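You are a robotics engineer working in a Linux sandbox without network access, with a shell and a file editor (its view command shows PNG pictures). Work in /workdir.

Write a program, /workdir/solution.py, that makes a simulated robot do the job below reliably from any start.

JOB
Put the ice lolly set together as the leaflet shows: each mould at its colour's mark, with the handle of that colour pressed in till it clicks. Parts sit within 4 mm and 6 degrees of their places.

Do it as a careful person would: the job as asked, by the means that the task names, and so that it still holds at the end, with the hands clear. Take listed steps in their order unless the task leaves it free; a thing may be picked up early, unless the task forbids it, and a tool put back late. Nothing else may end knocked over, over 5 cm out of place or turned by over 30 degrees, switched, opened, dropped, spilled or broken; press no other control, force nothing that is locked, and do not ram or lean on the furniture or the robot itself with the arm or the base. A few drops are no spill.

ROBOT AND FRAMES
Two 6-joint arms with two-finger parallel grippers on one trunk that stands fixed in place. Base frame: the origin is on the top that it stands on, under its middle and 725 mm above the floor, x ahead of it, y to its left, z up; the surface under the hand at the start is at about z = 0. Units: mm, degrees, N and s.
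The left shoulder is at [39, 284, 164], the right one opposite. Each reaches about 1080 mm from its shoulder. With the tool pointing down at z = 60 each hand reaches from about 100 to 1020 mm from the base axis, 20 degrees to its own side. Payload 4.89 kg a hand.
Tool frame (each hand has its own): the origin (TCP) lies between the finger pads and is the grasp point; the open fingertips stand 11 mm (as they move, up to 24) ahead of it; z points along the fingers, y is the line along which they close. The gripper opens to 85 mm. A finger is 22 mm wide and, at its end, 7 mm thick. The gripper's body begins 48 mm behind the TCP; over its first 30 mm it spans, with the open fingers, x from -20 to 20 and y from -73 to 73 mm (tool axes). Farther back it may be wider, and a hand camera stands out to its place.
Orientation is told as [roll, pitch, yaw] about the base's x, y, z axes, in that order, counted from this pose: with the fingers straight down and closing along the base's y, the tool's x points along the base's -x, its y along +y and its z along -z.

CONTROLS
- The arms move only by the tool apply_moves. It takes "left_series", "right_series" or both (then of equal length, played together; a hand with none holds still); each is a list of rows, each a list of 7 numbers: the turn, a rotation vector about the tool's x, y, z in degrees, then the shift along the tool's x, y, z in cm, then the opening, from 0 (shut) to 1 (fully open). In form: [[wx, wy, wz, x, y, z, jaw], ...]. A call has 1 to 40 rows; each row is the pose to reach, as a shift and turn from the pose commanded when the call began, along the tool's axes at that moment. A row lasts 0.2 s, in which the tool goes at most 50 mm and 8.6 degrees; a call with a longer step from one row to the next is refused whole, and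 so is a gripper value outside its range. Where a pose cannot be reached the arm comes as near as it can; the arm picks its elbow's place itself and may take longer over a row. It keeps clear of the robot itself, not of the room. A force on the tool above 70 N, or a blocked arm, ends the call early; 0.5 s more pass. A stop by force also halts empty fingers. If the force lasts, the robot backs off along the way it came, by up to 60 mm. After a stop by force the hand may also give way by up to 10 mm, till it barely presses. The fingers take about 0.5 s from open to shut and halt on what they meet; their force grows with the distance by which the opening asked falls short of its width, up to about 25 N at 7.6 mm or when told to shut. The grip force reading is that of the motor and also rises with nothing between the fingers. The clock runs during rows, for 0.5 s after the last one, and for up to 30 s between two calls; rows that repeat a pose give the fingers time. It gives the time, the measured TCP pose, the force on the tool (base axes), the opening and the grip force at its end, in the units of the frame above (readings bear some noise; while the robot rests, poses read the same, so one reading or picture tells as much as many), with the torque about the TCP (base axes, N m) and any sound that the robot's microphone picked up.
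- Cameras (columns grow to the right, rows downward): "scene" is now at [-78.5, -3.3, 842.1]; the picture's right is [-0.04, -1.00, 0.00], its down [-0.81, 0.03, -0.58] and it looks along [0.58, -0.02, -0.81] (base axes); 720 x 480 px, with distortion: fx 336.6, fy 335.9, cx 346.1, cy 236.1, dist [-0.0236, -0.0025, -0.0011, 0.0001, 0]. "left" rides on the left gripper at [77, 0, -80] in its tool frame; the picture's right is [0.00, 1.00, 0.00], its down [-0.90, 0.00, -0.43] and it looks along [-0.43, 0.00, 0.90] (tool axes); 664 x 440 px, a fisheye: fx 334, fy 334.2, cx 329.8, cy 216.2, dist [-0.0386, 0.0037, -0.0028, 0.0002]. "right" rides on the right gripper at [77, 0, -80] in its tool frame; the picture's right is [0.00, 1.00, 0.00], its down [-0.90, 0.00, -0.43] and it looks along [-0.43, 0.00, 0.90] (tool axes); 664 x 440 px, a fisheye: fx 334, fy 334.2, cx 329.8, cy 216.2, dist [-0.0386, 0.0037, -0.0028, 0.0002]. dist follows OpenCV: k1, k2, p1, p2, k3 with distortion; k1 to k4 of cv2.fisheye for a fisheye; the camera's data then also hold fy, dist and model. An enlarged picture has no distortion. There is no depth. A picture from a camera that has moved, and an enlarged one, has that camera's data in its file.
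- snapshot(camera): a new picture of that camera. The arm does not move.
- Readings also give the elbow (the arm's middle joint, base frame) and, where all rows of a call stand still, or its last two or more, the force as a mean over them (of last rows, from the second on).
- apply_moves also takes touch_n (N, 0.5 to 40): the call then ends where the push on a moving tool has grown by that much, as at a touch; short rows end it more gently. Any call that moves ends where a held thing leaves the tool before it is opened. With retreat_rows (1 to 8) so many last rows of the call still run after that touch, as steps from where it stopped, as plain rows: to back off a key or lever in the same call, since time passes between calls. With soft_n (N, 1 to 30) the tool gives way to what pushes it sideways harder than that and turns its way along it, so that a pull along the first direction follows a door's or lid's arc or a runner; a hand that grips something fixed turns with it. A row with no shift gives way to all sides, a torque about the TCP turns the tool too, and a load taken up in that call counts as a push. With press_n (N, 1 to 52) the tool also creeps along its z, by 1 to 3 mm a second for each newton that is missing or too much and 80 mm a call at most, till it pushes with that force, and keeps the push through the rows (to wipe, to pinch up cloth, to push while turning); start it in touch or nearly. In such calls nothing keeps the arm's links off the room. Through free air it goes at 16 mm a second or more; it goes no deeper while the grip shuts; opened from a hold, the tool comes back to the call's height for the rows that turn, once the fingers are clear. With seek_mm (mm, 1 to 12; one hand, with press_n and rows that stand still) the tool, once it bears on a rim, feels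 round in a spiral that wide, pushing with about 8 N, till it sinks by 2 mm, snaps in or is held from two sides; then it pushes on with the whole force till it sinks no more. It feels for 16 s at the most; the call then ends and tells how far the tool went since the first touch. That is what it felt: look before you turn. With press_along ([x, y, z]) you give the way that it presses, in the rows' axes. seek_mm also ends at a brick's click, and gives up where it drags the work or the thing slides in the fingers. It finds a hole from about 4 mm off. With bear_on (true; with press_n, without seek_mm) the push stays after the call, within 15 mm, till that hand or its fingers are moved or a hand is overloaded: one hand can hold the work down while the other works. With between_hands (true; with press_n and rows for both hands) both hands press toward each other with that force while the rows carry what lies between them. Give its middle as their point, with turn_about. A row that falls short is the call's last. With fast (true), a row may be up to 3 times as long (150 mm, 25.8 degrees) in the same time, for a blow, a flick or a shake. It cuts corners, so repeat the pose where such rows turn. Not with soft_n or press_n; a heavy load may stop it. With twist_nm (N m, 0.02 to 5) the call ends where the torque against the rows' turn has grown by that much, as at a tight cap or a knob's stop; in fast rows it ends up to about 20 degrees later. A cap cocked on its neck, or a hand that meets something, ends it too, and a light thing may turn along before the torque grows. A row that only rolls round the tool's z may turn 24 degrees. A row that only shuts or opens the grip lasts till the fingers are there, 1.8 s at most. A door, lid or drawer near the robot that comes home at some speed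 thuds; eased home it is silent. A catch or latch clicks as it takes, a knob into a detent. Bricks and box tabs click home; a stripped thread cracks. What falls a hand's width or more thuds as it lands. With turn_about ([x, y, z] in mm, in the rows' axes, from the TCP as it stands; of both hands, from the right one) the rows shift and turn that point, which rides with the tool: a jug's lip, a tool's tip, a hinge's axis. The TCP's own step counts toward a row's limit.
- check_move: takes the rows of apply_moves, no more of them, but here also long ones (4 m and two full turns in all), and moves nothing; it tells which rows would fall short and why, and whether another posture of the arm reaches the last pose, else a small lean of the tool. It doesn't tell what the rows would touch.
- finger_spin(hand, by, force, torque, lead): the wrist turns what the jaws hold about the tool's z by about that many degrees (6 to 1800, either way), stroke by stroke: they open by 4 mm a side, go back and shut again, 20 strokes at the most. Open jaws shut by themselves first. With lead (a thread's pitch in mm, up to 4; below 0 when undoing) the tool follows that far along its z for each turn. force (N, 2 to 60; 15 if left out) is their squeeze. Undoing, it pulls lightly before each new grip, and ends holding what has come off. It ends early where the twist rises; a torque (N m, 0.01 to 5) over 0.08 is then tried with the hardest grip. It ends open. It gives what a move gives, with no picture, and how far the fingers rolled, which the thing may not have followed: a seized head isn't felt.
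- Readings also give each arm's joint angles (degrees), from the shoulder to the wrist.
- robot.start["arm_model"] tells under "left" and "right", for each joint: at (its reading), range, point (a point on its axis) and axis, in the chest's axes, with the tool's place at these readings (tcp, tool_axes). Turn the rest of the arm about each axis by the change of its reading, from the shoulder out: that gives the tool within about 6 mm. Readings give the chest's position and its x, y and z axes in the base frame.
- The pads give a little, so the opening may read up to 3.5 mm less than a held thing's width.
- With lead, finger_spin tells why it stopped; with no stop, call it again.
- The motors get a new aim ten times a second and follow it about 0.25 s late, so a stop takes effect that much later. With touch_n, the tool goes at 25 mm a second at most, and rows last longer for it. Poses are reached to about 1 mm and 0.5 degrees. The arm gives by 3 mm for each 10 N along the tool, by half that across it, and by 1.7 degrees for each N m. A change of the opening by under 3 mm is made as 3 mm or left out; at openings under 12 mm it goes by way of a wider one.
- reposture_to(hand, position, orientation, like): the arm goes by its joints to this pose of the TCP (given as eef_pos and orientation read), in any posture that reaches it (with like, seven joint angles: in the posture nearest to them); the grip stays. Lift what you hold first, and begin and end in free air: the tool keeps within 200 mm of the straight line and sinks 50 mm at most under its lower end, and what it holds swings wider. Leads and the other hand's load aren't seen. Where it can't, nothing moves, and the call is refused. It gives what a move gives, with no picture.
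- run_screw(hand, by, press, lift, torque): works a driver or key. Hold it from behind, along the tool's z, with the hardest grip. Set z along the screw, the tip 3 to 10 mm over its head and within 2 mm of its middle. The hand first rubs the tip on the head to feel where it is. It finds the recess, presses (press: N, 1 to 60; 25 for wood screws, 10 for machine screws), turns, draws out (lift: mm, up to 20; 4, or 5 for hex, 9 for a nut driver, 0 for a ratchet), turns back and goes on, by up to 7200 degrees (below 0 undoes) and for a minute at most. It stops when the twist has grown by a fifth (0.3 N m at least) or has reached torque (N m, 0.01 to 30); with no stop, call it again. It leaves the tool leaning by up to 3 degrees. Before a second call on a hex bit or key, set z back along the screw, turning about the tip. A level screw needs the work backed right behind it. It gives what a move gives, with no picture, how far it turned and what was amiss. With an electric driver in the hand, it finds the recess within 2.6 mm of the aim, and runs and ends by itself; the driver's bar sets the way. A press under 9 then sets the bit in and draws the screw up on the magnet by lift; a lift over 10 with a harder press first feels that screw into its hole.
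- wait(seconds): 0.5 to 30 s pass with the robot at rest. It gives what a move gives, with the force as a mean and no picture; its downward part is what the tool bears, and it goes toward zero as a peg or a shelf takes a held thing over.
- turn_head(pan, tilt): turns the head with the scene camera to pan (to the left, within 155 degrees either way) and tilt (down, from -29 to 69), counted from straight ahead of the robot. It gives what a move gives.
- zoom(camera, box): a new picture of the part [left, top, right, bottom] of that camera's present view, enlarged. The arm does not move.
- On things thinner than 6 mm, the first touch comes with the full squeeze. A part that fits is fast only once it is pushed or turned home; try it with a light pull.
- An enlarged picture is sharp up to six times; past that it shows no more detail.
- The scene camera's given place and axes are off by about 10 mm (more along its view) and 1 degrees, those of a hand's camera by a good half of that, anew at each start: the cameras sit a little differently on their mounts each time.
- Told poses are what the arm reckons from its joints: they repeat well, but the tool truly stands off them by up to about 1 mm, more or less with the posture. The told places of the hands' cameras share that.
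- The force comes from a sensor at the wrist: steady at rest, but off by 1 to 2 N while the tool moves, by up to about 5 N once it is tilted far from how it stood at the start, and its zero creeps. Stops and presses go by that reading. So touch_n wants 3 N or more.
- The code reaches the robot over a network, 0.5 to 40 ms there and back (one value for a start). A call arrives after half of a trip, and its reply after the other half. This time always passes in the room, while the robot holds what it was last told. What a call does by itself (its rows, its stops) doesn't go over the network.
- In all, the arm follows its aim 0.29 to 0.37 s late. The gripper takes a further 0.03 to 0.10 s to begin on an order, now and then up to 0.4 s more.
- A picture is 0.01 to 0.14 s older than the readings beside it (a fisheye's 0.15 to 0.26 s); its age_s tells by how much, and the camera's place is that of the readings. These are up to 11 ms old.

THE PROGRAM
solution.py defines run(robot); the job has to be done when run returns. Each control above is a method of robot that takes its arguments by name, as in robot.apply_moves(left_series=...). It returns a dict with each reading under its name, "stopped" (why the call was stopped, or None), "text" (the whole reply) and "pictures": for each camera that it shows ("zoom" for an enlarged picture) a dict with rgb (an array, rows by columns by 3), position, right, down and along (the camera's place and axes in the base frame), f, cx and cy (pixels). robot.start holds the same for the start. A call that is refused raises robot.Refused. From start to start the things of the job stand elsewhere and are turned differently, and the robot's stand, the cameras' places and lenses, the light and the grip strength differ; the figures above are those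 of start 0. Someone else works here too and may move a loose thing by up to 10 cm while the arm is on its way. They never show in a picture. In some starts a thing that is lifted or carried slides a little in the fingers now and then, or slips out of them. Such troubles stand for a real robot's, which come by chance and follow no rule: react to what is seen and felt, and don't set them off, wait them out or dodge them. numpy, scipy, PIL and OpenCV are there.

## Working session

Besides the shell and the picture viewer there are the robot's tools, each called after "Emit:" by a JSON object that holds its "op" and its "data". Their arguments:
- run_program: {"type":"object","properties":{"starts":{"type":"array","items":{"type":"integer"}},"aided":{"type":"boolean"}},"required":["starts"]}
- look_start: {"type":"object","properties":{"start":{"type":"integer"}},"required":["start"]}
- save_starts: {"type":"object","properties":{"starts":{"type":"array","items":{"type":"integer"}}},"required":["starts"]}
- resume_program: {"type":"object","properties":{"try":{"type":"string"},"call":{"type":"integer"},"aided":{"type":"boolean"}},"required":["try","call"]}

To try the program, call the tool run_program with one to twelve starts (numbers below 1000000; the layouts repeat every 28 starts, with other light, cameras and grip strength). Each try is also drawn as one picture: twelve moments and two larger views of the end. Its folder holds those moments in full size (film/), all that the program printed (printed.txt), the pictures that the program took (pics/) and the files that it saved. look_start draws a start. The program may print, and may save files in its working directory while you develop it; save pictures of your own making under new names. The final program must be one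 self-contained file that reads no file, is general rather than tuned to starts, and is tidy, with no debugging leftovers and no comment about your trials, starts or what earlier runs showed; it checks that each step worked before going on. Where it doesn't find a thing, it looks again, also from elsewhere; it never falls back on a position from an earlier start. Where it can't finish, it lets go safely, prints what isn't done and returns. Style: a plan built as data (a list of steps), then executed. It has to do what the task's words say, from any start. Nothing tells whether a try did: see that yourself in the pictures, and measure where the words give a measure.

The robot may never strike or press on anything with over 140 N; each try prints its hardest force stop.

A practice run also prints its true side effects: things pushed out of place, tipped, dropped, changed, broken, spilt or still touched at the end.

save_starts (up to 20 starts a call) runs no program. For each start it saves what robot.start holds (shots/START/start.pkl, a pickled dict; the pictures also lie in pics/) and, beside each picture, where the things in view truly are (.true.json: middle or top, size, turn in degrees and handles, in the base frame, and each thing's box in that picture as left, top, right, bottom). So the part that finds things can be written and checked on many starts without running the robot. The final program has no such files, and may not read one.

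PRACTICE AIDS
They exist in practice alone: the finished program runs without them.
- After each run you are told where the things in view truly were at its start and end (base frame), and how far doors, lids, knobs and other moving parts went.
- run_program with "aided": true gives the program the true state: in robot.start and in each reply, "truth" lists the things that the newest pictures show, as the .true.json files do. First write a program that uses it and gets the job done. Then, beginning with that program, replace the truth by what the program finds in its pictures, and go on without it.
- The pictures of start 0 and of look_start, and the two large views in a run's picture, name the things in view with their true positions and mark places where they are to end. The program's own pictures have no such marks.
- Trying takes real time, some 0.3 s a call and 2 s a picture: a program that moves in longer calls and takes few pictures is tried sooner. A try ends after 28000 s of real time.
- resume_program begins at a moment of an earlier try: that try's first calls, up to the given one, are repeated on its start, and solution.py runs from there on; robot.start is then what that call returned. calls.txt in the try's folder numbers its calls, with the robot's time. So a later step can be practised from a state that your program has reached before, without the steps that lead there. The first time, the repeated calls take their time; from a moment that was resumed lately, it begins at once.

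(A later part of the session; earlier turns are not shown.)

```bash
cd /workdir && cat src/40_arm.py src/45_plan.py
```

```text
# ---------------------------------------------------------------- moving

FULL_OPENING, RELEASE_SPARE, AMPLE_GAP = 85.0, 12.0, 15.0
LINK_BALLS = (14, 22, 4, 3, 12, 4, 4, 3)


@dataclass
class Handling:
    """How a kind of thing is taken: grips are tool poses in its own axes, the best liked at the lowest cost."""
    width: float
    lift: float
    entry: float
    spins: tuple
    grips: Pose
    costs: np.ndarray


def round_handling(width, lift, entry, heights, setbacks):
    options = [(lean, height, back) for lean, height, back in product(range(-135, 136, 15), heights, setbacks)
               if lean and (abs(lean) <= 90 or height == heights[-1])]
    lean, height, back = np.array([(0, heights[0], 0)] + options, float).T
    along = heading(lean)[:, [1, 2, 0]] * (1, 1, -1)
    grips = tool_pose(height[:, None] * Z - back[:, None] * along, along, Y)
    costs = np.sqrt(np.abs(lean)) + (lean / 25) ** 2 + 3 * (lean < 0) + back / 3 + np.abs(height - heights[0]) / 10
    return Handling(width, lift, entry, tuple(range(0, 360, 15)), grips, costs)


def frame_handling():
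    y, z = np.array(list(product((0, -52, 52), (12, 18)))).T
    return Handling(50, 60, 14, (0, 180), tool_pose(np.c_[0 * y, y, z], -Z, X), np.abs(y) / 10 + z - 12)


def leaflet_handling():
    y, lean, flip = np.array(list(product(range(-180, 181, 30), range(-40, 41, 10), (-1, 1)))).T
    normal, _, up = turn(-Y * SHEET_LEAN).T
    along = heading(lean)[:, :2] @ np.array([-up, Y])
    grips = tool_pose(SHEET_FOOT * X + (SHEET_HEIGHT + 2) * up + y[:, None] * Y, along, flip[:, None] * normal)
    return Handling(3, 50, 0, (0,), grips, np.abs(y) / 40 + np.abs(lean) / 10)


HANDLING = {"mould": round_handling(35, 96, 38, (29, 20, 8), (0, 7, 14)),
            "handle": round_handling(18, 100, 50, (38,), (0, 8, 17)),
            "frame": frame_handling(), "leaflet": leaflet_handling()}


def way_out(thing, tool):
    return -tool.z if thing.kind == "leaflet" else Z


def crowding(gaps):
    """A cost that grows as the gaps narrow and is infinite at a contact."""
    return np.where(gaps.min(-1) < 0, np.inf, 4 * np.sqrt(((1 - gaps / AMPLE_GAP) ** 4).sum(-1)))


class Arm:
    def __init__(self, robot, side, scene):
        self.robot, self.side, self.scene, self.camera = robot, side, scene, Camera(side)
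        self.linkage = Linkage(np.add(robot.start["chest position"], robot.start["arm_model"][side]["point"][0]))
        self.other = self.held = self.grasp = self.taken_at = None
        self.parked = False
        self.read(robot.start)
        self.opening, self.rest, self.rest_joints = min(self.width, FULL_OPENING), self.pose, (-10, 0)

    def read(self, reply):
        position, angles, self.force, self.width, self.joints = (
            np.array(reply[f"{self.side}_{name}"], float)
            for name in ("eef_pos", "orientation", "force", "width", "joint angles"))
        self.pose = Pose(position, Rotation.from_euler("xyz", angles, degrees=True).as_matrix() * (-1, 1, -1))

    def balls(self, poses, opening):
        """Centres and radii of balls that cover hand and arm at each pose, and the joints' slack."""
        _, slack, links = self.linkage.solve(poses)
        hand = hand_balls(opening)
        centres, radii = [poses.points(hand[:, :3])], [hand[:, 3]]
        for (a, b, radius), count in zip(links, LINK_BALLS):
            centres.append(np.linspace(a, b, count, axis=-2))
            radii.append(np.full(count, radius))
        return np.concatenate(centres, -2), np.concatenate(radii), slack

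    def as_obstacle(self):
        """The arm where it rests while the other one works."""
        solids = [Block("other", (a + b) / 2, (r, r, np.linalg.norm(b - a) / 2 + r), R=upright_to(b - a))
                  for a, b, r in self.linkage.solve(self.rest)[2]]
        solids.append(Block("other", self.rest.at(20, 0, -90), (90, 75, 115), R=self.rest.R))
        return Thing("arm", "other", solids, level(0, 0, 0, 0), margin=15)

    def gaps(self, poses, opening):
        """For each pose, the spare room of the joints and of every ball; at fingers and load it counts triple."""
        centres, radii, slack = self.balls(poses, opening)
        radii = radii + np.interp(radii, (8, 25, 32), (0, 3, 8))
        if self.held:
            load = self.grasp.points(self.held.skin[::1 + len(self.held.skin) // 100])
            centres, radii = np.concatenate([centres, poses.points(load)], 1), np.r_[radii, np.full(len(load), 6)]
        points = centres.reshape(-1, 3)
        free = np.minimum(np.tile(radii + AMPLE_GAP, len(poses)), points[:, 2])
        for thing in self.scene.known(self.held) + [self.scene.neck, self.scene.keep_out, self.other.as_obstacle()]:
            free = thing.distance(points, free)
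        gaps = (free.reshape(len(poses), -1) - radii) * np.where(radii < 10, 3, 1)
        return np.minimum(np.c_[gaps, slack], AMPLE_GAP)

    def cost(self, poses, opening, shifts=(0,)):
        """How crowded the arm is at worst at each pose, shifted in each of these ways."""
        cost = np.where(self.linkage.solve(poses)[1] < 0, np.inf, 0.0)
        for shift in shifts:
            left = np.isfinite(cost)
            if left.any():
                cost[left] = np.maximum(cost[left], crowding(self.gaps(poses.shifted(shift)[left], opening)))
        return cost

    def effort(self, poses):
        return (np.abs(self.linkage.roll(poses) - self.linkage.roll(self.pose)) + angle(poses.z, self.pose.z)) / 90

    def holds(self, thing, pose, grips, spare):
        """For each grip, the best tool pose to hold the thing at this pose, and its cost."""
        how = HANDLING[thing.kind]
        if thing.round:
            across = np.cross(Z, pose.z) if abs(pose.z[2]) < 0.98 else self.scene.stand.pose.R[:, 0]
            pose = tool_pose(pose.p, pose.z, across)
        tools = stack([pose * level(0, 0, 0, spin) * grips for spin in how.spins])
        shifts = [way_out(thing, tools) * how.lift * share for share in (0, 1, 0.5, 0.2)]
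        with supposing(thing, pose):
            cost = (self.cost(tools, how.width + spare, shifts) + self.effort(tools)).reshape(-1, len(grips))
        return tools[cost.argmin(0) * len(grips) + np.arange(len(grips))], cost.min(0)

    def route(self, goal):
        """Stops on a free way to the goal: straight, over the top, or by a place farther off."""
        ends = self.gaps(stack([self.pose, goal]), self.width)
        heights = np.add.outer((0, 30, 70, 130, 200), sorted((self.pose.p[2], goal.p[2]))[::-1]).ravel()
        ways = [[]] + [[end.shifted(Z * (height - end.p[2])) for end in (self.pose, goal)] for height in heights]
        middle = self.linkage.line(self.pose, goal)
        middle = middle[len(middle) // 2]
        for far, rise, yaw in product((80, 180), (30, 130), range(0, 360, 45)):
            aside = middle.shifted(far * heading(yaw) + Z * rise)
            ways += [[aside], [self.pose.shifted(Z * rise), aside, goal.shifted(Z * rise)]]
        for wanted, way in product((10, 0), ways):
            stops, least = [self.pose, *way, goal], np.minimum(ends.min(0), wanted) - 2
            if (self.gaps(stack(list(map(self.linkage.line, stops, stops[1:]))), self.width) >= least).all():
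                return stops[1:]
        return None

    def move(self, goal, opening=None, step=40.0, rest=1, **guard):
        """Goes straight to the goal. A stop is a trouble unless it is what the guard asks for."""
        self.opening, self.parked = self.opening if opening is None else opening, False
        poses = stack([self.linkage.line(self.pose, goal, step, 7.5)] + [goal] * rest)
        for first in range(0, len(poses), 40):
            rows = self.pose.inverse() * poses[first:first + 40]
            rows = np.c_[Rotation.from_matrix(rows.R).as_rotvec(degrees=True), rows.p / 10,
                         np.full(len(rows), self.opening / FULL_OPENING)]
            reply = self.robot.apply_moves(**{f"{self.side}_series": rows.round(4).tolist()}, **guard)
            self.read(reply)
            if self.held:
                self.held.pose = self.pose * self.grasp
                self.held.clicked |= bool(guard and re.search("heard:.*(snap|click)", reply["text"]))
                if "left the tool" in reply["text"] or self.width < HANDLING[self.held.kind].width - 12:
                    thing, self.held = self.held, None
                    raise Lost(thing, "slipped out of the fingers")
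            if reply["stopped"]:
                break
        if not guard and (reply["stopped"] or np.linalg.norm(self.pose.p - goal.p) > 8):
            raise Trouble(f"the {self.side} arm did not arrive ({reply['stopped']})")
        return reply

    def travel(self, goal):
        stops = self.route(goal)
        if stops is None:
            raise NoRoom(f"the {self.side} arm has no free way")
        for stop in stops:
            if np.linalg.norm(stop.p - self.pose.p) > 0.3 or np.abs(stop.R - self.pose.R).max() > 0.003:
                self.move(stop)

    def travel_to_best(self, poses, costs):
        """Goes to the cheapest of the poses that has a free way, and tells which it was."""
        costs = costs + self.cost(poses, self.width) + self.effort(poses)
        for k in np.argsort(costs)[:8]:
            if np.isfinite(costs[k]) and self.route(poses[k]):
                self.travel(poses[k])
                return k
        raise NoRoom(f"the {self.side} arm finds no free place")

    def set_opening(self, opening):
        self.move(self.pose, opening, rest=3)

    def park(self):
        """Raises the hand high over its own side of the table."""
        if not self.parked:
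            swing, *_, roll = self.linkage.solve(self.pose)[0]
            options = np.array([*product((-20, -10, 0, 10, 20, 30, swing), (-10, 0, 10)), self.rest_joints])
            poses = stack([self.linkage.tool_at((s, a, 42 - a, 42, 90, np.clip(roll, -90, 90))) for s, a in options])
            self.rest_joints = options[self.travel_to_best(poses, np.abs(options - self.rest_joints).sum(1) / 20)]
            self.rest, self.parked = self.pose, True

    def lower(self, goal, touch=8.0, step=4.0):
        """Feels its way to the goal and tells how far short of it something stopped the tool."""
        start = self.pose.p
        self.move(goal, step=step, touch_n=touch)
        return dot(goal.p - self.pose.p, unit(goal.p - start))

    def press(self, force, **options):
        self.move(self.pose, rest=7, press_n=force, press_along=(-self.pose.R[2]).tolist(), **options)

    def ease_off(self, unloaded):
        """Rises till the tool bears no more than it did in free air."""
        for _ in range(6):
            load = self.force[2] - unloaded[2]
            if load < 4:
                break
            self.move(self.pose.shifted(Z * 0.35 * load), touch_n=40)

    def take(self, thing):
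        self.set_opening(0)
        if abs(self.width - HANDLING[thing.kind].width + 1) > 4:
            raise Lost(thing, "is not between the fingers")
        grasp = self.pose.inverse() * thing.pose
        if thing.round:
            grasp = Pose(grasp.p * (1, 0, 1), upright_to(grasp.z * (1, 0, 1)))
        self.held, self.grasp, self.taken_at = thing, grasp, self.pose

    def release(self):
        thing, self.held = self.held, None
        self.set_opening(HANDLING[thing.kind].width + RELEASE_SPARE)
        self.move(self.pose.shifted(way_out(thing, self.pose) * HANDLING[thing.kind].lift), step=15)

    def unfold(self):
        """Brings an arm that starts bent over backward up, round and forward into its working posture."""
        swing, lean, _, bend, pitch, _, roll = self.joints
        if abs(swing - self.linkage.solve(self.pose)[0][0]) < 10:
            return
        for s, a, b, share in ((swing, (lean - 15) / 2, (bend + 27) / 2, 1), (swing, -15, 27, 1),
                               (0.67 * swing, -15, 27, 0.67), (0.4 * swing, -5, 20, 0.4), (20, 0, 35, 0.1)):
            pose = self.linkage.tool_at((s, a, b, a + b, 90, self.linkage.side * roll * share))
            angles = Rotation.from_matrix(pose.R * (-1, 1, -1)).as_euler("xyz", degrees=True)
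            reply = self.robot.reposture_to(hand=self.side, position=pose.p.tolist(), orientation=angles.tolist(),
                                            like=[float(q) for q in (s, a, 0, b, a + b, 90, roll * share)])
            self.read(reply)
            self.rest = self.pose
            if reply["stopped"]:
                raise Trouble(f"the {self.side} arm could not unfold ({reply['stopped']})")


@contextmanager
def supposing(thing, pose):
    true_pose, thing.pose = thing.pose, pose
    try:
        yield
    finally:
        thing.pose = true_pose


# ---------------------------------------------------------------- choosing how to move a thing

RELAY_SPOTS = ((-70, 60), (-45, -60), (90, -250), (-110, 60), (30, -260))


@dataclass
class Transfer:
    arm: Arm
    goal: Pose
    pick: Pose
    put: Pose
    spare: float
    cost: float


def cheapest(transfers):
    return min((t for t in transfers if t and np.isfinite(t.cost)), key=lambda t: t.cost, default=None)


def best_transfer(arms, thing, goal):
    """The arm and the grip with which the thing is best taken to the goal, or None; the first arm is preferred."""
    how, best = HANDLING[thing.kind], None
    for count, spare, good_enough in ((1, 20, 15), (None, 20, np.inf), (None, 10, np.inf)):
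        for rank, arm in enumerate(arms):
            picks, taking = arm.holds(thing, thing.pose, how.grips[:count], spare)
            usable = np.flatnonzero(np.isfinite(taking))
            if len(usable):
                puts, leaving = arm.holds(thing, goal, how.grips[usable], RELEASE_SPARE)
                costs = taking[usable] + leaving + how.costs[usable] + 3 * rank
                k = costs.argmin()
                best = cheapest([best, Transfer(arm, goal, picks[usable[k]], puts[k], spare, costs[k])])
        if best and best.cost < good_enough:
            break
    return best


def is_free(scene, arms, thing, pose, gap):
    """Whether the thing could rest at the pose with this gap to everything beside it."""
    points = pose.points(thing.skin)
    points[:, 2] = np.maximum(points[:, 2], points[:, 2].min() + gap + 1)
    others = scene.known(thing) + [scene.neck] + [arm.as_obstacle() for arm in arms]
    return all(other.distance(points, np.full(len(points), gap + 1.0)).min() > gap for other in others)


def best_relay(scene, arms, thing, goal):
    """A transfer to a free spot on the board from which the goal can be reached with a new grip."""
    options, grips = [], HANDLING[thing.kind].grips
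    if not any(np.isfinite(arm.holds(thing, thing.pose, grips, 10)[1]).any() for arm in arms):
        return None
    for x, y in RELAY_SPOTS:
        for axis in (Z, Y, -Y):
            spot = scene.board.pose * Pose(np.array([x, y, 0.0]), upright_to(axis))
            if axis is Z and thing.kind == "handle":
                continue
            if thing.kind == "handle":
                spot = Pose(spot.p, upright_to(spot.z + 0.3 * Z))
            spot = spot.shifted(Z * (BOARD_TOP - thing.foot(spot)))
            first = is_free(scene, [], thing, spot, 6) and best_transfer(arms, thing, spot)
            with supposing(thing, spot):
                second = first and best_transfer(arms, thing, goal)
            if second:
                options.append(replace(first, cost=first.cost + second.cost))
        if options:
            break
    return cheapest(options)


def best_clearing(scene, arms, errands):
    """A slide of the leaflet that lets the first of the errands (thing, goal) be done, and most of the others."""
    leaflet, options = scene.leaflet, []
    for distance in (60, 90, 120, 150, -60, -120):
        aside = leaflet.pose * level(0, distance, 0, 0)
        slide = is_free(scene, [], leaflet, aside, 8) and best_transfer(arms, leaflet, aside)
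        if slide and is_free(scene, [slide.arm.other], leaflet, aside, -15):
            with supposing(leaflet, aside):
                transfers = [best_transfer(arms, *errand) for errand in errands]
            if transfers[0]:
                options.append(replace(slide, cost=slide.cost + sum(t.cost if t else 60 for t in transfers)))
    return cheapest(options)
```

```bash
cd /workdir && cat src/50_job.py | head -420
```

```text
# ---------------------------------------------------------------- the job

WHOLE_VIEW, TABLE_VIEW = [0, 0, 720, 480], [110, 80, 610, 413]
WIDE_VIEW, CLOSE_VIEW = [62, 0, 602, 358], [112, 0, 552, 290]
HAND_CAMERA, CLEAR_SIGHT = np.array([77.0, 0, -80]), unit(np.array([-0.22, 0, 1]))
SURVEY_SPOTS = ((0, 220, 270), (-30, 60, 230), (-30, -120, 260), (-40, -300, 310))
SEARCH_SPOTS = ((0, 0), (0, 300), (0, -300), (-230, 0), (-200, -450), (-200, 450), (50, -560), (50, 560))


class Job:
    def __init__(self, robot):
        self.robot, self.scene, self.head = robot, Scene(), Camera("scene")
        left, right = self.arms = [Arm(robot, side, self.scene) for side in ("left", "right")]
        left.other, right.other = right, left
        self.slots, self.leaflet_home = {}, None

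    # Looking

    def look(self, camera, box=CLOSE_VIEW):
        picture = self.robot.zoom(camera=camera.name, box=box)["pictures"]["zoom"]
        balls = np.vstack([np.column_stack(arm.balls(arm.pose, arm.width)[:2]) for arm in self.arms])
        balls[:, 3] += 5 * (balls[:, 3] > 10)
        apart = np.linalg.norm(balls[:, :3] - picture["position"], axis=1) > balls[:, 3] + 25
        view = View(picture, camera, balls[apart])
        if self.scene.board.pose:
            view.balance(self.scene.board.pose)
        return view

    def look_at(self, arm, target, distance, earlier=(), box=WIDE_VIEW):
        """A view of the target, as a list of one, from as new a side as the arm allows; empty if it allows none."""
        leans = [Z * 0] + [heading(yaw) * tilt for tilt in (20, 40) for yaw in range(0, 360, 45)]
        R = stack([tool_pose(0 * Z, turn(lean) @ -Z, heading(np.arange(0, 360, 30))) for lean in leans]).R
        poses = Pose(target - R @ (HAND_CAMERA + distance * CLEAR_SIGHT), R)
        costs = angle(poses.z, -Z) / 15
        for view in earlier:
            costs += 6 * np.exp(-angle(R[..., 1], view.pose.R[:, 0]) / 50)
            costs += 6 * np.exp(-angle(R @ CLEAR_SIGHT, target - view.pose.p) / 20)
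        try:
            arm.travel_to_best(poses, costs)
        except NoRoom:
            return []
        return [self.look(arm.camera, box)]

    def find_flat(self, views, thing, heights, guesses=()):
        """Looks for the frame or the stand: first at the guesses, then anywhere at these heights."""
        scene, board = self.scene, self.scene.board.pose
        spread = freely(10, 4) if thing is scene.frame and self.slots else sliding(20, 4)
        patterns = (scene.flat_guess(view, thing, height, board.p, yaw_of(board) + np.arange(-90, 90, 3))
                    for view, height in product(views, heights))
        return scene.settle(views, thing, chain(guesses, patterns), spread, (10, 6, 3, 2), 0.45 if self.slots else 0.25)

    def find_leaflet(self, views):
        scene, leaflet = self.scene, self.scene.leaflet
        if leaflet.pose is not None and scene.settle(views, leaflet, [leaflet.pose], sliding(10, 2), (12, 6, 3), 0.6):
            return
        guesses = [scene.board.pose * level(-300, y, 0, yaw) for y in (-200, 0, 200) for yaw in range(-45, 46, 5)]
        guesses = scene.match(views, leaflet, guesses, grid(120, 10))[:3]
        if not scene.settle(views, leaflet, guesses, sliding(20, 5), (20, 10, 5), 0.3):
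            raise Trouble("the leaflet is not to be seen")

    def identify(self, views, thing):
        scene, before = self.scene, [thing.last_pose] if thing.last_pose else []
        if thing.round:
            if not scene.settle(views, thing, before, sliding(3), (4, 2), 0.65):
                scene.find_part(views, thing)
        elif thing is scene.frame:
            on_stand = [self.goal(thing).shifted(rise * Z) for rise in (0, 14, -26) if scene.stand.pose]
            self.find_flat(views, thing, (25, FRAME_TOP - 4), before + on_stand)
        elif thing is scene.stand:
            under_frame = [level(*pose.p[:2], 0, yaw_of(pose)) for pose in [scene.frame.pose] if pose]
            self.find_flat(views, thing, (0,), before + under_frame)

    def search(self, things):
        """Looks for those not known: from the head, and with a hand where they were and then all over the table."""
        views, missing = [], [thing for thing in things if thing.pose is None]
        spots = [thing.last_pose.p for thing in missing[:2] if thing.last_pose]
        for spot in spots + [self.scene.board.pose.at(x, y, 0) for x, y in SEARCH_SPOTS]:
            for arm in self.arms[:] if missing else ():
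                self.use(arm)
                new = self.look_at(arm, spot * (1, 1, 0) + 20 * Z, 330, views[-1:])
                if new:
                    views = views[-2:] + new
                    seen = [self.look(self.head, TABLE_VIEW)] + views
                    for thing in missing:
                        self.identify(seen, thing)
                    missing = [thing for thing in missing if thing.pose is None]
                    break
        if missing:
            raise Trouble("not found: " + ", ".join(map(str, missing)))

    def catch_up(self):
        """Glances over the table from the head, and looks for whatever is no longer where it was."""
        scene, view = self.scene, self.look(self.head, TABLE_VIEW)
        moved = [thing for thing in scene.known(scene.board)
                 if len(scene.visible_outline(view, thing)[0]) > 60 and scene.support([view], thing) < 0.15]
        if scene.leaflet in moved or scene.leaflet.pose is None:
            self.arms[0].park()
            self.find_leaflet([self.look(self.head, TABLE_VIEW)])
        for thing in moved:
            if thing is not scene.leaflet:
                thing.lose()
        self.search(moved)

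    def examine(self, arm, thing, views):
        """Measures the thing from close by, and from more sides unless it simply stands."""
        scene = self.scene
        if not thing.round:
            if not scene.settle(views, thing, [thing.pose], freely(5, 2), (6, 3, 1.5, 1)):
                raise Lost(thing, "is not where it was")
            return
        if not scene.follow_part(views, thing):
            raise Lost(thing, "is not where it was")
        if thing.pose.z[2] < 0.5 or not scene.comes_to_rest(views, thing):
            for _ in range(2):
                views += self.look_at(arm, thing.pose.p, 200, views, CLOSE_VIEW)
            scene.adjust(views, {thing: freely(8, 8)}, (8, 4, 2, 1.5))
            scene.comes_to_rest(views, thing)
        if thing.kind == "mould" and scene.find_mouth(views, thing) < 0.05:
            for end in (-1, 1):
                views += self.look_at(arm, thing.pose.at(0, 0, 90 * end), 170, views)
            scene.find_mouth(views, thing)

    # Handling

    def calibrate(self, arm, views):
        """Learns how a hand's camera sits, from these views of the set and from two close ones."""
        scene = self.scene
        landmarks = [thing for thing in scene.known(scene.leaflet) if thing.pose.z[2] > 0.999]
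        scene.adjust(views, dict.fromkeys(landmarks, sliding(0)), (14, 10, 6, 3), arm.camera)
        close = []
        for _ in range(2):
            close += self.look_at(arm, (scene.frame.pose or scene.stand.pose).at(0, 104, 4), 135, close, CLOSE_VIEW)
        scene.adjust(views + close, dict.fromkeys(landmarks[1:], sliding(2, 0.3)), (3, 2, 1), arm.camera)
        if scene.support(views + close, scene.stand) < 0.4:
            raise Trouble(f"the {arm.side} camera could not be calibrated")

    def use(self, arm):
        """Gives the table over to this arm."""
        if arm is not self.arms[0]:
            arm.other.park()
            self.arms.reverse()
        if not arm.camera.calibrated:
            views = []
            for y in (0, -100, -40):
                views += self.look_at(arm, self.scene.stand.pose.at(0, y, 20), 240, views)
            self.calibrate(arm, views or [self.look(arm.camera)])
            arm.camera.calibrated = True

    def anchor(self, thing):
        """What the thing sits on, and its place there."""
        if thing.kind == "handle":
            return self.scene.moulds[thing.colour], level(0, 0, 28, 0)
        if thing.kind == "mould":
            return self.scene.frame, level(0, self.slots[thing.colour], 2, 0)
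        return self.scene.stand, level(0, 0, FRAME_TOP - 4, 0)

    def goal(self, thing):
        base, place = self.anchor(thing)
        return base.pose * place

    def is_home(self, thing):
        goal = self.goal(thing)
        return (np.linalg.norm((thing.pose.p - goal.p) * (1, 1, 0.6)) < 3.5 and (thing.clicked or thing.kind != "handle")
                and angle(thing.pose.z, goal.z) < (6 if thing.round else 1.2))

    def choose(self, thing):
        """A transfer to the thing's place, if need be with the leaflet slid aside, or else to a handier spot."""
        scene, goal = self.scene, self.goal(thing)
        if not scene.vacant(thing, goal):
            raise Trouble(f"the place of the {thing} is taken")
        transfer = best_transfer(self.arms, thing, goal)
        if not transfer:
            blocked = [mould for mould in scene.known(thing) if mould.kind == "mould" and not self.is_home(mould)
                       and not best_transfer(self.arms, mould, self.goal(mould))]
            slide = best_clearing(scene, self.arms, [(part, self.goal(part)) for part in [thing] + blocked])
            if slide:
                self.leaflet_home = self.leaflet_home or scene.leaflet.pose
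                self.slide_leaflet(slide)
                transfer = best_transfer(self.arms, thing, goal)
        transfer = transfer or thing.round and best_relay(scene, self.arms, thing, goal)
        if not transfer:
            raise Trouble(f"no hand can get at the {thing}")
        return transfer

    def slide_leaflet(self, slide):
        arm, leaflet = slide.arm, self.scene.leaflet
        self.use(arm)
        arm.travel(slide.pick.shifted(-50 * slide.pick.z))
        arm.set_opening(35)
        if arm.lower(slide.pick, touch=4) > 5:
            raise Trouble("the fingers met something at the leaflet")
        arm.take(leaflet)
        arm.lower(slide.put, touch=12)
        arm.release()
        arm.park()
        self.find_leaflet([self.look(self.head, TABLE_VIEW)])

    def pick_up(self, thing):
        """Lifts the thing and tells the transfer meant for it; None if it turns out to be in its place."""
        if thing.pose.z[2] < 0.9:
            views = self.look_at(self.arms[0], thing.pose.p, 230, box=CLOSE_VIEW)
            if views:
                self.examine(self.arms[0], thing, views)
        how, transfer = HANDLING[thing.kind], self.choose(thing)
        for _ in range(3):
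            arm = transfer.arm
            self.use(arm)
            arm.travel(transfer.pick.shifted(Z * 0.8 * how.lift))
            arm.set_opening(FULL_OPENING)
            self.examine(arm, thing, [self.look(arm.camera)])
            if self.is_home(thing):
                return None
            transfer = best_transfer([arm], thing, transfer.goal) or self.choose(thing)
            if transfer.arm is arm is self.arms[0] and not arm.parked:
                break
        else:
            raise Trouble(f"no steady plan for the {thing}")
        arm.set_opening(how.width + transfer.spare)
        arm.travel(transfer.pick.shifted(Z * 0.5 * how.lift))
        if arm.lower(transfer.pick, touch=6) > 3:
            raise Lost(thing, "is in the way of the fingers")
        arm.take(thing)
        arm.move(arm.pose.shifted(Z * how.lift), step=15)
        return transfer

    def aim(self, arm, goal):
        """The tool's pose that brings what it holds to the goal with the least turn."""
        thing = arm.held
        if thing.round:
            goal = Pose(goal.p, thing.pose.R @ upright_to(goal.z @ thing.pose.R))
        elif dot(goal.R[:, 0], thing.pose.R[:, 0]) < 0:
            goal = goal * level(0, 0, 0, 180)
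        return goal * arm.grasp.inverse()

    def check_grasp(self, arm):
        """Looks whether the held thing has slid in the fingers, and notes how it sits now."""
        thing, views = arm.held, [self.look(arm.camera)]
        guesses = [(arm.pose * Pose(0 * Z, turn(Y * swing)) * arm.grasp).shifted(-Z * sag)
                   for swing in (0, -8, 8) for sag in (0, 8)]
        spread = slipping(thing, arm.pose) if thing.round else freely(4, 3)
        self.scene.settle(views, thing, guesses, spread, (4, 2, 1), plenty=0.6)
        change = (thing.pose.points(np.outer((-36, 10), Z)) - guesses[0].points(np.outer((-36, 10), Z))) * (1, 1, 0.5)
        if np.linalg.norm(change, axis=1).max() > 2.2 * thing.round:
            arm.grasp = arm.pose.inverse() * thing.pose
        thing.pose = arm.pose * arm.grasp
        return views

    def drive_home(self, arm, put):
        """Lowers the held thing, feeling for the hole if it lands on the rim; tells whether it went all the way in."""
        thing, entry = arm.held, HANDLING[arm.held.kind].entry
        for _ in range(2):
            arm.move(put.shifted(Z * (entry + 12)), step=15)
        unloaded = arm.force
        short = arm.lower(put.shifted(-2 * Z), step=3) - 2
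        if thing.kind == "handle":
            if 3.2 < short < 11 and not thing.clicked:
                arm.press(22, seek_mm=4)
            for force in (22, 50):
                if not thing.clicked and arm.pose.p[2] - put.p[2] < 8:
                    arm.press(force)
        elif 0.6 * entry < short < entry + 6:
            arm.press(10, seek_mm=4)
        arm.ease_off(unloaded)
        return thing.clicked if thing.kind == "handle" else arm.pose.p[2] - put.p[2] < 0.25 * entry

    def seat(self, arm, put):
        """Brings the held thing into its place, lets go once it is in, and looks at the result."""
        scene, thing = self.scene, arm.held
        lift, base = HANDLING[thing.kind].lift, scene.moulds[thing.colour] if thing.kind == "handle" else scene.stand
        aside = -70 * scene.board.pose.R[:, 0] * (thing is scene.frame)
        for _ in range(3):
            clear_view = np.outer((0, -25), unit(put.R[:, 0] * (1, 1, 0)))
            arm.travel_to_best(put.shifted(Z * lift + aside + clear_view), np.array([4, 0]))
            views = self.check_grasp(arm)
            if not scene.settle(views, base, [base.pose], sliding(2, 0.2), (4, 2, 1), 0.35):
                raise Lost(base, "is not where it was")
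            if thing.kind == "mould":
                scene.frame.pose = self.goal(scene.frame)
                scene.trace_holes(views)
            put = self.aim(arm, self.goal(thing))
            arm.travel(put.shifted(Z * (lift - 5)))
            if self.drive_home(arm, put):
                break
            arm.move(arm.pose.shifted(Z * (put.p[2] + lift - arm.pose.p[2])), step=15)
        else:
            raise Trouble(f"the {thing} does not go in")
        arm.release()
        thing.pose = self.goal(thing)
        arm.travel(arm.pose.shifted(aside))
        seen = scene.settle([self.look(arm.camera)], thing, [thing.pose], sliding(2, 0.2), (3, 1.5), 0.45)
        if not (seen and self.is_home(thing)):
            raise Lost(thing, "does not sit in its place")

    def put_down(self, arm, put):
        arm.travel(put.shifted(Z * 50))
        arm.lower(put.shifted(-10 * Z), touch=5, step=3)
        arm.release()

    def recover(self):
        """Backs the working hand off, sets down what it still holds, and looks for what has gone astray."""
        arm, scene = self.arms[0], self.scene
        if not arm.held and arm.opening < arm.width + 1 < 50:
            arm.set_opening(arm.width + RELEASE_SPARE)
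        if arm.pose.p[2] < 170:
            arm.lower(arm.pose.shifted(Z * (180 - arm.pose.p[2])), touch=25)
        if arm.held:
            thing = arm.held
            shifts = [scene.board.pose.at(x, y, BOARD_TOP) - [*thing.pose.p[:2], thing.foot(thing.pose)]
                      for x, y in RELAY_SPOTS]
            puts = [arm.pose.shifted(shift) for shift in shifts
                    if is_free(scene, [], thing, thing.pose.shifted(shift), 6)]
            self.put_down(arm, (puts + [arm.taken_at])[0])
        if self.slots:
            self.catch_up()
            self.search(scene.things)

    # Steps

    def survey(self):
        """Finds everything, and learns how the head's and the left hand's cameras sit."""
        scene, arm = self.scene, self.arms[0]
        board, stand, frame, leaflet = scene.board, scene.stand, scene.frame, scene.leaflet
        for each in self.arms:
            each.unfold()
        for pan, box in ((0, TABLE_VIEW), (-35, WHOLE_VIEW), (35, WHOLE_VIEW)):
            self.robot.turn_head(pan=pan, tilt=60)
            above = self.look(self.head, box)
            guess = scene.flat_guess(above, board, 0, 450 * X, range(0, 360, 4), span=720, cell=8.0)
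            if (scene.settle([above], board, [guess], sliding(20, 4), (16, 8, 4), 0.2)
                    and self.find_flat([above], frame, (30,))):
                break
        else:
            raise Trouble("the board is not to be seen")
        above.balance(board.pose)
        self.find_leaflet([above])
        scene.keep_out.pose, leaflet.margin, from_head = board.pose, 45, unit(above.pose.local(frame.pose.p))

        views = self.look_at(arm, board.pose.at(0, 60, 20), 360)
        if not (views and self.find_flat(views, frame, (30,)) and self.find_flat(views, stand, (0,))):
            raise Trouble("the frame and the stand are not to be seen")
        correction = turn(np.degrees(np.cross(from_head, unit(above.pose.local(frame.pose.p)))))
        before, self.head.mount = above.pose, self.head.mount * Pose(0 * Z, correction)
        for thing in (board, leaflet):
            thing.pose = thing.pose.shifted((above.pose.at(*before.local(thing.pose.p)) - thing.pose.p) * (1, 1, 0))
        flat = {thing: sliding(15, 3) for thing in (board, stand, frame, leaflet)}
        landmarks = {**flat, frame: sliding(0), stand: sliding(0)}
        scene.adjust([above], landmarks, (16, 10, 6, 3), self.head)
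        leaflet.margin = 15

        for x, y, distance in SURVEY_SPOTS:
            views += self.look_at(arm, board.pose.at(x, y, 30), distance, views)
        scene.adjust(views, {thing: flat[thing] for thing in (board, stand, frame)}, (16, 12, 8, 4), arm.camera)
        scene.adjust(views, {thing: flat[thing] for thing in (stand, frame)}, (3, 1.5, 1), arm.camera)
        if len(views) < 3 or scene.support(views, frame) < 0.6:
            raise Trouble("the views of the frame do not agree")
        scene.adjust([above] + views, landmarks, (12, 8, 4, 2), self.head)
        scene.keep_out.pose, leaflet.margin, arm.camera.calibrated = board.pose, 0, True
        for part in scene.parts:
            scene.find_part([above] + views, part)
        self.slots = scene.read_marks(views)
        arm.other.park()
        self.search(scene.parts)
        self.calibrate(arm, views)
        arm.park()

    def fit(self, thing):
        """Brings the frame, a mould or a handle to its place."""
        self.catch_up()
        for _ in range(4):
            self.search([self.scene.stand, self.scene.frame, self.anchor(thing)[0], thing])
            transfer = not self.is_home(thing) and self.pick_up(thing)
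            if not transfer:
                return
            if np.linalg.norm(transfer.goal.p - self.goal(thing).p) < 10:
                return self.seat(transfer.arm, transfer.put)
            transfer.arm.travel(transfer.put.shifted(Z * HANDLING[thing.kind].lift))
            self.check_grasp(transfer.arm)
            self.put_down(transfer.arm, self.aim(transfer.arm, transfer.goal))
        raise Trouble(f"the {thing} cannot be turned the right way up")

    def inspect(self):
        """Looks the whole set over from above, and puts right what is not in its place."""
        scene = self.scene
        self.search(scene.things)
        views = self.look_at(self.arms[0], scene.frame.pose.p, 300)
        self.arms[0].park()
        views.append(self.look(self.head, TABLE_VIEW))
        for handle in scene.handles.values():
            if not scene.settle(views, handle, [handle.pose], sliding(2), (3, 1.5), 0.4):
                handle.lose()
        for thing in [scene.frame] + scene.parts:
            if thing.pose is None or not self.is_home(thing):
                self.fit(thing)

    def restore_leaflet(self):
        leaflet, home = self.scene.leaflet, self.leaflet_home
        if home:
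            slide = best_transfer(self.arms, leaflet, home)
            if not slide:
                raise Trouble("no hand can get at the leaflet")
            self.slide_leaflet(slide)
            if np.linalg.norm(leaflet.pose.p - home.p) > 25:
                raise Trouble("the leaflet is not back in its place")

    def withdraw(self):
        for arm in self.arms:
            arm.park()


@dataclass(eq=False)
class Step:
    """Steps of one stage may be taken in any order; a stage begins when those before it are done."""
    stage: int
    title: str
    action: callable
    tries: int = 0
```

```bash
cd /workdir && sed -n 420,460p src/50_job.py && cat src/30_sight.py
```

```text
FIND, FRAME, MOULDS, HANDLES, INSPECT, TIDY, WITHDRAW = range(7)
MOST_TRIES = 6


def make_plan(job):
    scene = job.scene
    return [Step(FIND, "find the parts and read the marks", job.survey),
            Step(FRAME, "frame onto the stand's pins", partial(job.fit, scene.frame)),
            *(Step(MOULDS, f"{mould} to its mark", partial(job.fit, mould)) for mould in scene.moulds.values()),
            *(Step(HANDLES, f"{handle} clicked in", partial(job.fit, handle)) for handle in scene.handles.values()),
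            Step(INSPECT, "look the set over", job.inspect),
            Step(TIDY, "leaflet back in its place", job.restore_leaflet),
            Step(WITHDRAW, "hands clear", job.withdraw)]


def run(robot):
    job = Job(robot)
    todo, undone = make_plan(job), []
    while todo:
        step = min(todo, key=lambda step: (step.stage, step.tries // 2))
        if step.tries == MOST_TRIES or (undone and undone[0].stage < step.stage < TIDY):
            undone.append(step)
            todo.remove(step)
            continue
        step.tries += 1
        try:
            step.action()
            todo.remove(step)
        except (Trouble, robot.Refused) as trouble:
            print(f"{step.title}: {trouble}")
            with suppress(Trouble, robot.Refused):
                job.recover()
    if undone:
        print("Not done:", "; ".join(step.title for step in undone))
    else:
        print("The lolly set is put together.")


# ---------------------------------------------------------------- seeing

HUES = {"red": (0, 17), "orange": (28, 12), "yellow": (56, 14), "green": (122, 30),
        "teal": (177, 26), "blue": (219, 19), "purple": (280, 32)}
BOARD_TINT = np.array([0.66, 1, 1.015])
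REST_LEVELS = np.array([0.0, BOARD_TOP, STAND_FLOOR, FRAME_TOP, RACK_TOP])


def ramp(value, low, high):
    return np.clip((value - low) / (high - low), 0, 1)


def freely(mm, degrees):
    """A spread: the likely motions of a thing as columns of shift and turn."""
    return np.diag([mm, mm, mm, degrees, degrees, degrees])


def sliding(mm, degrees=0):
    return np.diag([mm, mm, 0, 0, 0, degrees])


def slipping(thing, tool):
    """The spread of a thing between the pads: it may sink, and swing about them."""
    pivot = tool.R[:, 1]
    return 4 * np.column_stack([np.r_[Z, 0 * Z], np.r_[np.radians(np.cross(pivot, thing.pose.p - tool.p)), pivot]])


def grid(span, step):
    steps = np.arange(-span, span + step / 2, step)
    return np.array([(x, y, 0.0) for x in steps for y in steps])


class Camera:
    """A camera and how it truly sits on its mount."""

    def __init__(self, name):
        self.name, self.mount, self.gains, self.calibrated = name, level(0, 0, 0, 0), 1.0, False


class View:
    """One undistorted picture, where it was taken from, and the balls that covered the robot then."""

    def __init__(self, picture, camera, robot_balls):
        self.camera, self.robot_balls = camera, robot_balls
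        self.told = tool_pose(*(np.array(picture[key], float) for key in ("position", "along", "down")))
        self.f, self.centre = picture["f"], np.array([picture["cx"], picture["cy"]])
        self.rgb = cv2.GaussianBlur(np.asarray(picture["rgb"], np.float32) / 255, (0, 0), 0.8)
        self.maps = {}

    @property
    def pose(self):
        return self.told * self.camera.mount

    def project(self, points):
        q = self.pose.local(points)
        return self.centre + self.f * q[..., :2] / np.maximum(q[..., 2:], 1.0)

    def sample(self, image, points):
        """The image at a table of points in the room; not a number outside the picture."""
        pixels = np.clip(self.project(points), -9, 9999).astype(np.float32)
        return cv2.remap(image, pixels, None, cv2.INTER_LINEAR, borderValue=(np.nan,) * 4)

    def balance(self, board):
        """Takes out the camera's colour cast, which shows in the tint of the board at that pose."""
        top = board.points([grid(140, 10) * (1, 2.3, 0) + BOARD_TOP * Z])
        samples = self.sample(self.rgb, top)[self.sample(self.likeness("teal"), top) > 0.3]
        if len(samples) > 30:
            gains = BOARD_TINT / np.median(samples, 0)
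            self.camera.gains = gains / gains.min()
        self.rgb, self.maps = np.minimum(self.rgb * self.camera.gains, 1).astype(np.float32), {}

    def likeness(self, colour):
        """For each pixel, how much it looks like the colour."""
        if colour not in self.maps:
            hue, saturation, value = cv2.split(cv2.cvtColor(self.rgb, cv2.COLOR_RGB2HSV))
            if colour == "dark":
                self.maps[colour] = 2 * (1 - self.rgb.mean(-1))
            elif colour == "white":
                self.maps[colour] = ramp(saturation, 0.35, 0.03) * ramp(value, 0.2, 0.4)
            else:
                middle, width = HUES[colour]
                saturation = saturation * (1 + ramp(value, 0.8, 1) * (0.5 if colour == "orange" else 1))
                strength = {"orange": ramp(saturation * (1 - hue / 60), 0.18, 0.48),
                            "teal": ramp(saturation, 0.08, 0.22), "green": ramp(saturation, 0.15, 0.4),
                            "purple": ramp(saturation, 0.15, 0.35)}.get(colour, ramp(saturation, 0.3, 0.6))
                near = ramp(np.abs((hue - middle + 180) % 360 - 180), width + 3, width - 3)
                self.maps[colour] = near * strength * ramp(value, 0.07, 0.18)
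        return self.maps[colour]

    def in_line_with_robot(self, points):
        centres = self.robot_balls[:, :3] - self.pose.p
        depth = unit(points - self.pose.p) @ centres.T
        return ((depth > 0) & (dot(centres, centres) - depth ** 2 < self.robot_balls[:, 3] ** 2)).any(1)


class Scene:
    """The things on the table, and the fitting of their outlines to pictures."""

    def __init__(self):
        self.board, self.stand, self.frame, self.leaflet = new_board(), new_stand(), new_frame(), new_leaflet()
        self.moulds = {colour: new_mould(colour) for colour in COLOURS}
        self.handles = {colour: new_handle(colour) for colour in COLOURS}
        self.parts = [*self.moulds.values(), *self.handles.values()]
        self.neck, self.keep_out = new_neck(), new_keep_out()
        self.things = [self.board, self.stand, self.frame, self.leaflet] + self.parts

    def known(self, *leaving_out):
        return [thing for thing in self.things if thing.pose is not None and thing not in leaving_out]

    def visible_outline(self, view, thing):
        """The outline where nothing hides it and nothing of its own colour lies behind."""
        eye = view.pose.p
        points, out, colours = thing.outline(thing.pose, eye)
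        shown = np.isfinite(view.sample(view.rgb, points[None])[0, :, 0]) & ~view.in_line_with_robot(points + out)
        for other in self.known(thing) if shown.any() else ():
            for colour, entry in other.entries(eye, points + 1.5 * out):
                shown &= (entry > 0.98) & ((colours != colour) | np.isinf(entry))
        return points[shown], out[shown], colours[shown]

    def edges(self, view, thing, reach):
        """For each outline point: how far out the picture's edge lies (mm), and the pixels per mm."""
        points, out, colours = self.visible_outline(view, thing)
        scale = np.linalg.norm(view.project(points + out) - view.project(points), axis=1)
        miss = np.full(len(points), np.nan)
        for colour in set(colours):
            chosen = np.flatnonzero(colours == colour)
            pixels = np.ceil(max(reach * np.median(scale[chosen]), 3))
            steps = np.arange(-pixels - 3, pixels + 3.1, 0.5)
            line = points[chosen, None] + (steps / scale[chosen, None])[..., None] * out[chosen, None]
            rgb, like = view.sample(view.rgb, line), view.sample(view.likeness(colour), line)
            contrast = np.linalg.norm(rgb[:, 5:-7] - rgb[:, 7:-5], axis=-1)
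            drop = np.maximum(like[:, :-12] - like[:, 12:] - 0.06, 0)
            score = np.nan_to_num(contrast * np.sqrt(drop))
            rows, best = np.arange(len(score)), (score * (1 - 0.6 * (steps[6:-6] / pixels) ** 2)).argmax(1)
            before, peak, after = (score[rows, np.clip(best + k, 0, score.shape[1] - 1)] for k in (-1, 0, 1))
            offset = steps[6 + best] + 0.25 * (after - before) / np.maximum(2 * peak - before - after, 1e-6)
            found = (peak > 0.008) & (np.abs(offset - steps[6 + best]) < 1) & (np.abs(steps[6 + best]) < pixels)
            miss[chosen[found]] = (offset / scale[chosen])[found]
        return points, out, miss, scale

    def adjust(self, views, spreads, reaches, camera=None):
        """Moves things, each within about its spread, and a camera's mount till outlines meet edges."""
        motions = block_diag(*spreads.values(), freely(10, 1) * bool(camera))
        total = np.zeros(motions.shape[1])
        for reach in reaches:
            rows, misses, scales = [], [], []
            for view, (k, thing) in product(views, enumerate(spreads)):
                points, out, miss, scale = self.edges(view, thing, reach)
                slope = np.zeros((len(points), len(motions)))
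                slope[:, 6 * k:6 * k + 6] = np.c_[out, np.radians(np.cross(points - thing.pose.p, out))]
                if view.camera is camera:
                    eye = view.pose
                    slope[:, -6:] = -np.c_[out @ eye.R, np.radians(np.cross(points - eye.p, out)) @ eye.R]
                found = np.isfinite(miss)
                rows.append((slope * scale[:, None])[found] @ motions)
                misses.append((miss * scale)[found])
                scales.append(scale[found])
            rows, misses, step = np.vstack(rows), np.concatenate(misses), 0 * total
            for share in (0.6, 0.4, 0.25, 0.25):
                slack = np.maximum(share * reach * np.concatenate(scales), 0.6)
                weighted = rows.T / (1 + ((misses - rows @ step) / slack) ** 2) ** 1.5
                step = np.linalg.solve(weighted @ rows + np.eye(len(step)), weighted @ misses - total)
            total += step
            *nudges, remount = (motions @ step).reshape(-1, 6)
            for thing, nudge in zip(spreads, nudges):
                thing.pose = thing.pose.nudged(nudge)
            if camera:
                camera.mount = camera.mount * Pose(remount[:3], turn(remount[3:]))

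    def support(self, views, thing):
        """The share of the thing's visible outline that lies on edges; 0 where too little of it shows."""
        miss, scale = np.hstack([self.edges(view, thing, 2)[2:] for view in views])
        return np.mean(np.abs(miss) < np.maximum(1.5 / scale, 0.9)) if len(miss) > 25 else 0.0

    def match(self, views, thing, guesses, shifts):
        """For each guess the shift at which the thing's colour stops best at its outline, best first."""
        results = []
        for guess in guesses:
            score = np.zeros(len(shifts))
            for view in views:
                points, out, colours = thing.outline(guess, view.pose.p)
                chosen = np.flatnonzero(colours == thing.colour)[::1 + len(points) // 80]
                gap = max(0.6 * np.linalg.norm(shifts[1] - shifts[0]), 1.5 * view.pose.local(guess.p)[2] / view.f)
                inside, outside = (view.sample(view.likeness(thing.colour), shifts[:, None] + rim[chosen])
                                   for rim in (points - gap * out, points + gap * out))
                score += np.nan_to_num(inside - outside).mean(1)
            results.append((score.max(), guess.shifted(shifts[score.argmax()])))
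        return [pose for _, pose in sorted(results, key=lambda result: -result[0])]

    def settle(self, views, thing, guesses, spread, reaches, enough=0.5, plenty=0.8):
        """Fits the thing from each guess and keeps the best fit; tells whether the pictures bear it out."""
        fits = [(enough, thing.pose, False)]
        for guess in guesses:
            thing.pose = guess
            self.adjust(views, {thing: spread}, reaches)
            fits.append((self.support(views, thing), thing.pose, True))
            if fits[-1][0] > plenty:
                break
        _, thing.pose, found = max(fits, key=lambda fit: fit[0])
        return found

    def flat_guess(self, view, thing, height, around, yaws, span=450, cell=4.0):
        """Where a flat thing's pattern fits best into the picture as seen from above."""
        def table(half):
            points = grid(half, cell)
            return points.reshape(2 * [round(len(points) ** 0.5)] + [3])

        ground, patch = table(span) + around * (1, 1, 0), table(cell * (np.abs(thing.skin).max() * 1.2 // cell))
        like = view.likeness(thing.colour) - (thing.colour == "white") * view.likeness("teal")
        top = np.nan_to_num(view.sample(like, ground + (height + thing.solids[0].pose.p[2]) * Z))
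        for other in self.known(thing):
            if other.colour == thing.colour:
                top[other.plan_view(other.pose.local(ground))] = 0
        inside = thing.plan_view(patch).astype(np.float32)
        border = cv2.dilate(inside, np.ones((9, 9))) - inside
        pattern, middle = inside / inside.sum() - border / border.sum(), (len(patch) - 1) / 2
        fits = []
        for yaw in yaws:
            turned = cv2.warpAffine(pattern, cv2.getRotationMatrix2D((middle, middle), yaw, 1), pattern.shape)
            score = cv2.filter2D(top, -1, turned, borderType=cv2.BORDER_CONSTANT)
            fits.append((score.max(), *ground.reshape(-1, 3)[score.argmax(), :2], height, yaw))
        return level(*max(fits)[1:])

    def colour_spots(self, views, colour, count=6):
        """The places over the table where the views agree on a part-sized patch of the colour."""
        ground = self.board.pose.points(np.stack(np.mgrid[-600:200:5.0, -760:760:5.0, 0:1], -1)[:, :, 0])
        spots = []
        for height in (20, 48, 76):
            seen = np.array([view.sample(view.likeness(colour), ground + height * Z) for view in views])
            top = (np.nansum(seen, 0) / (np.isfinite(seen).sum(0) + 0.3)).astype(np.float32)
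            patch = cv2.GaussianBlur(top, (0, 0), 2) - cv2.GaussianBlur(top, (0, 0), 9)
            peaks = (patch == cv2.dilate(patch, np.ones((9, 9)))) & (patch > 0.05)
            spots += zip(patch[peaks], ground[peaks] + height * Z)
        return [place for _, place in sorted(spots, key=lambda spot: -spot[0])[:3 * count]]

    def part_guesses(self, views, thing):
        """Where the views suggest a mould or a handle: upright first, then lying or leaning."""
        spots = self.colour_spots(views, thing.colour)
        tilts = (90, 60) if thing.kind == "mould" else (73, 108)
        for axes in ([Z], [turn(heading(yaw) * tilt) @ Z for tilt in tilts for yaw in range(0, 360, 30)]):
            guesses = []
            for spot, axis in product(spots, axes):
                pose = Pose(spot, upright_to(axis))
                drops = REST_LEVELS - thing.foot(pose)
                guesses += [pose.shifted(drop * Z) for drop in drops if abs(drop) < 17]
            guesses = self.match(views, thing, guesses, grid(16, 4))
            yield from islice((guess for guess in guesses if self.vacant(thing, guess)), 4)

    def find_part(self, views, thing):
        if self.settle(views, thing, self.part_guesses(views, thing), freely(6, 6), (6, 3, 2), 0.55, 0.7):
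            self.comes_to_rest(views, thing)

    def vacant(self, thing, pose):
        core = pose.points(np.outer((-20, 0, 20) if thing.kind == "mould" else (18, 26, 34), Z))
        return all(other.distance(core, np.full(3, 9.0)).min() > 5 for other in self.known(thing) if other.round)

    def follow_part(self, views, thing):
        """Finds a part again near where it was last seen."""
        near = self.match(views, thing, [thing.pose.shifted(rise * Z) for rise in (0, -8, 8)], grid(10, 2))
        return self.settle(views, thing, near[:2] + [thing.pose], freely(5, 5), (4, 2, 1.5))

    def floor_under(self, thing):
        """The height at which the part's lower end would rest where it is."""
        if thing.kind == "handle":
            return RACK_TOP - 44
        for ground, height in ((self.stand, STAND_FLOOR), (self.board, BOARD_TOP)):
            if ground.pose and (np.abs(ground.pose.local(thing.pose.p)) < ground.solids[0].half)[:2].all():
                return height
        return 0.0

    def comes_to_rest(self, views, thing):
        """Tries the part as standing or lying straight on what is under it; keeps that where it fits about as well."""
        axes = [Z, -Z, thing.pose.z * (1, 1, 0)] if thing.kind == "mould" else [Z]
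        axis = min(axes, key=lambda axis: angle(axis, thing.pose.z))
        straight = Pose(thing.pose.p, upright_to(axis))
        sight = sum(unit(thing.pose.p - view.pose.p) for view in views)
        drop = self.floor_under(thing) - thing.foot(straight)
        if angle(axis, thing.pose.z) > 8 or abs(drop) > 9:
            return False
        enough = max(0.5, self.support(views, thing) - 0.15)
        return self.settle(views, thing, [straight.shifted(drop * sight / sight[2])], sliding(5, 2), (4, 2, 1.5), enough)

    def trace_holes(self, views):
        """Refines the seated frame by the faint shade in its holes, as far as that shows."""
        shades = [Rod("dark", 18.5, 4, 4.1, y=y) for y in SLOTS]
        shaded, self.frame.pose = replace(self.frame, solids=self.frame.solids + shades), None
        self.adjust(views, {shaded: sliding(0.5, 0.05)}, (2, 1.5, 1))
        self.frame.pose = shaded.pose

    def find_mouth(self, views, mould):
        """Turns the mould's axis toward the end that shows a dark bore; tells how clear that was."""
        evidence = 0.0
        for view, end in product(views, (-1, 1)):
            rings = mould.pose.points(circle(12) * np.array([9, 15.5])[:, None, None] + 36 * end * Z)
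            facing = end * dot(mould.pose.z, unit(view.pose.p - rings.mean((0, 1))))
            bore, rim = np.median(view.sample(view.rgb, rings).sum(-1), 1)
            hidden = [entry < 1 for other in self.known(mould) for _, entry in other.entries(view.pose.p, rings[0])]
            if facing > 0.3 and np.isfinite(bore + rim) and not np.any(hidden + [view.in_line_with_robot(rings[0])]):
                evidence += end * facing * np.clip(0.8 - bore / (rim + 1e-3), -0.2, 0.2)
        if evidence < 0:
            mould.pose = Pose(mould.pose.p, upright_to(-mould.pose.z))
        return abs(evidence)

    def read_marks(self, views):
        """Each colour's place along the stand, from the marks on one of its rims."""
        readings = []
        for side in (-1, 1):
            spots = np.array([[(side * RIM_OFFSET, y + along, STAND_RIM) for along in (-6, 0, 6)] for y in SLOTS])
            seen = np.array([[view.sample(view.likeness(colour), self.stand.pose.points(spots)).mean(1)
                              for view in views] for colour in COLOURS])
            scores = np.nansum(seen, 1) / np.maximum(np.isfinite(seen).sum(1), 1)
            colours, slots = linear_sum_assignment(-scores)
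            readings.append((np.sort(scores[colours, slots])[1], side, slots))
        second_faintest, side, slots = max(readings, key=lambda reading: reading[0])
        if second_faintest < 0.1:
            raise Trouble("the colour marks could not be read")
        self.stand.solids = new_stand().solids + [Block(colour, (side * RIM_OFFSET, y, STAND_RIM - 3.8), (2.2, 11, 4))
                                                  for colour, y in zip(COLOURS, SLOTS[slots])]
        return dict(zip(COLOURS, SLOTS[slots]))
```

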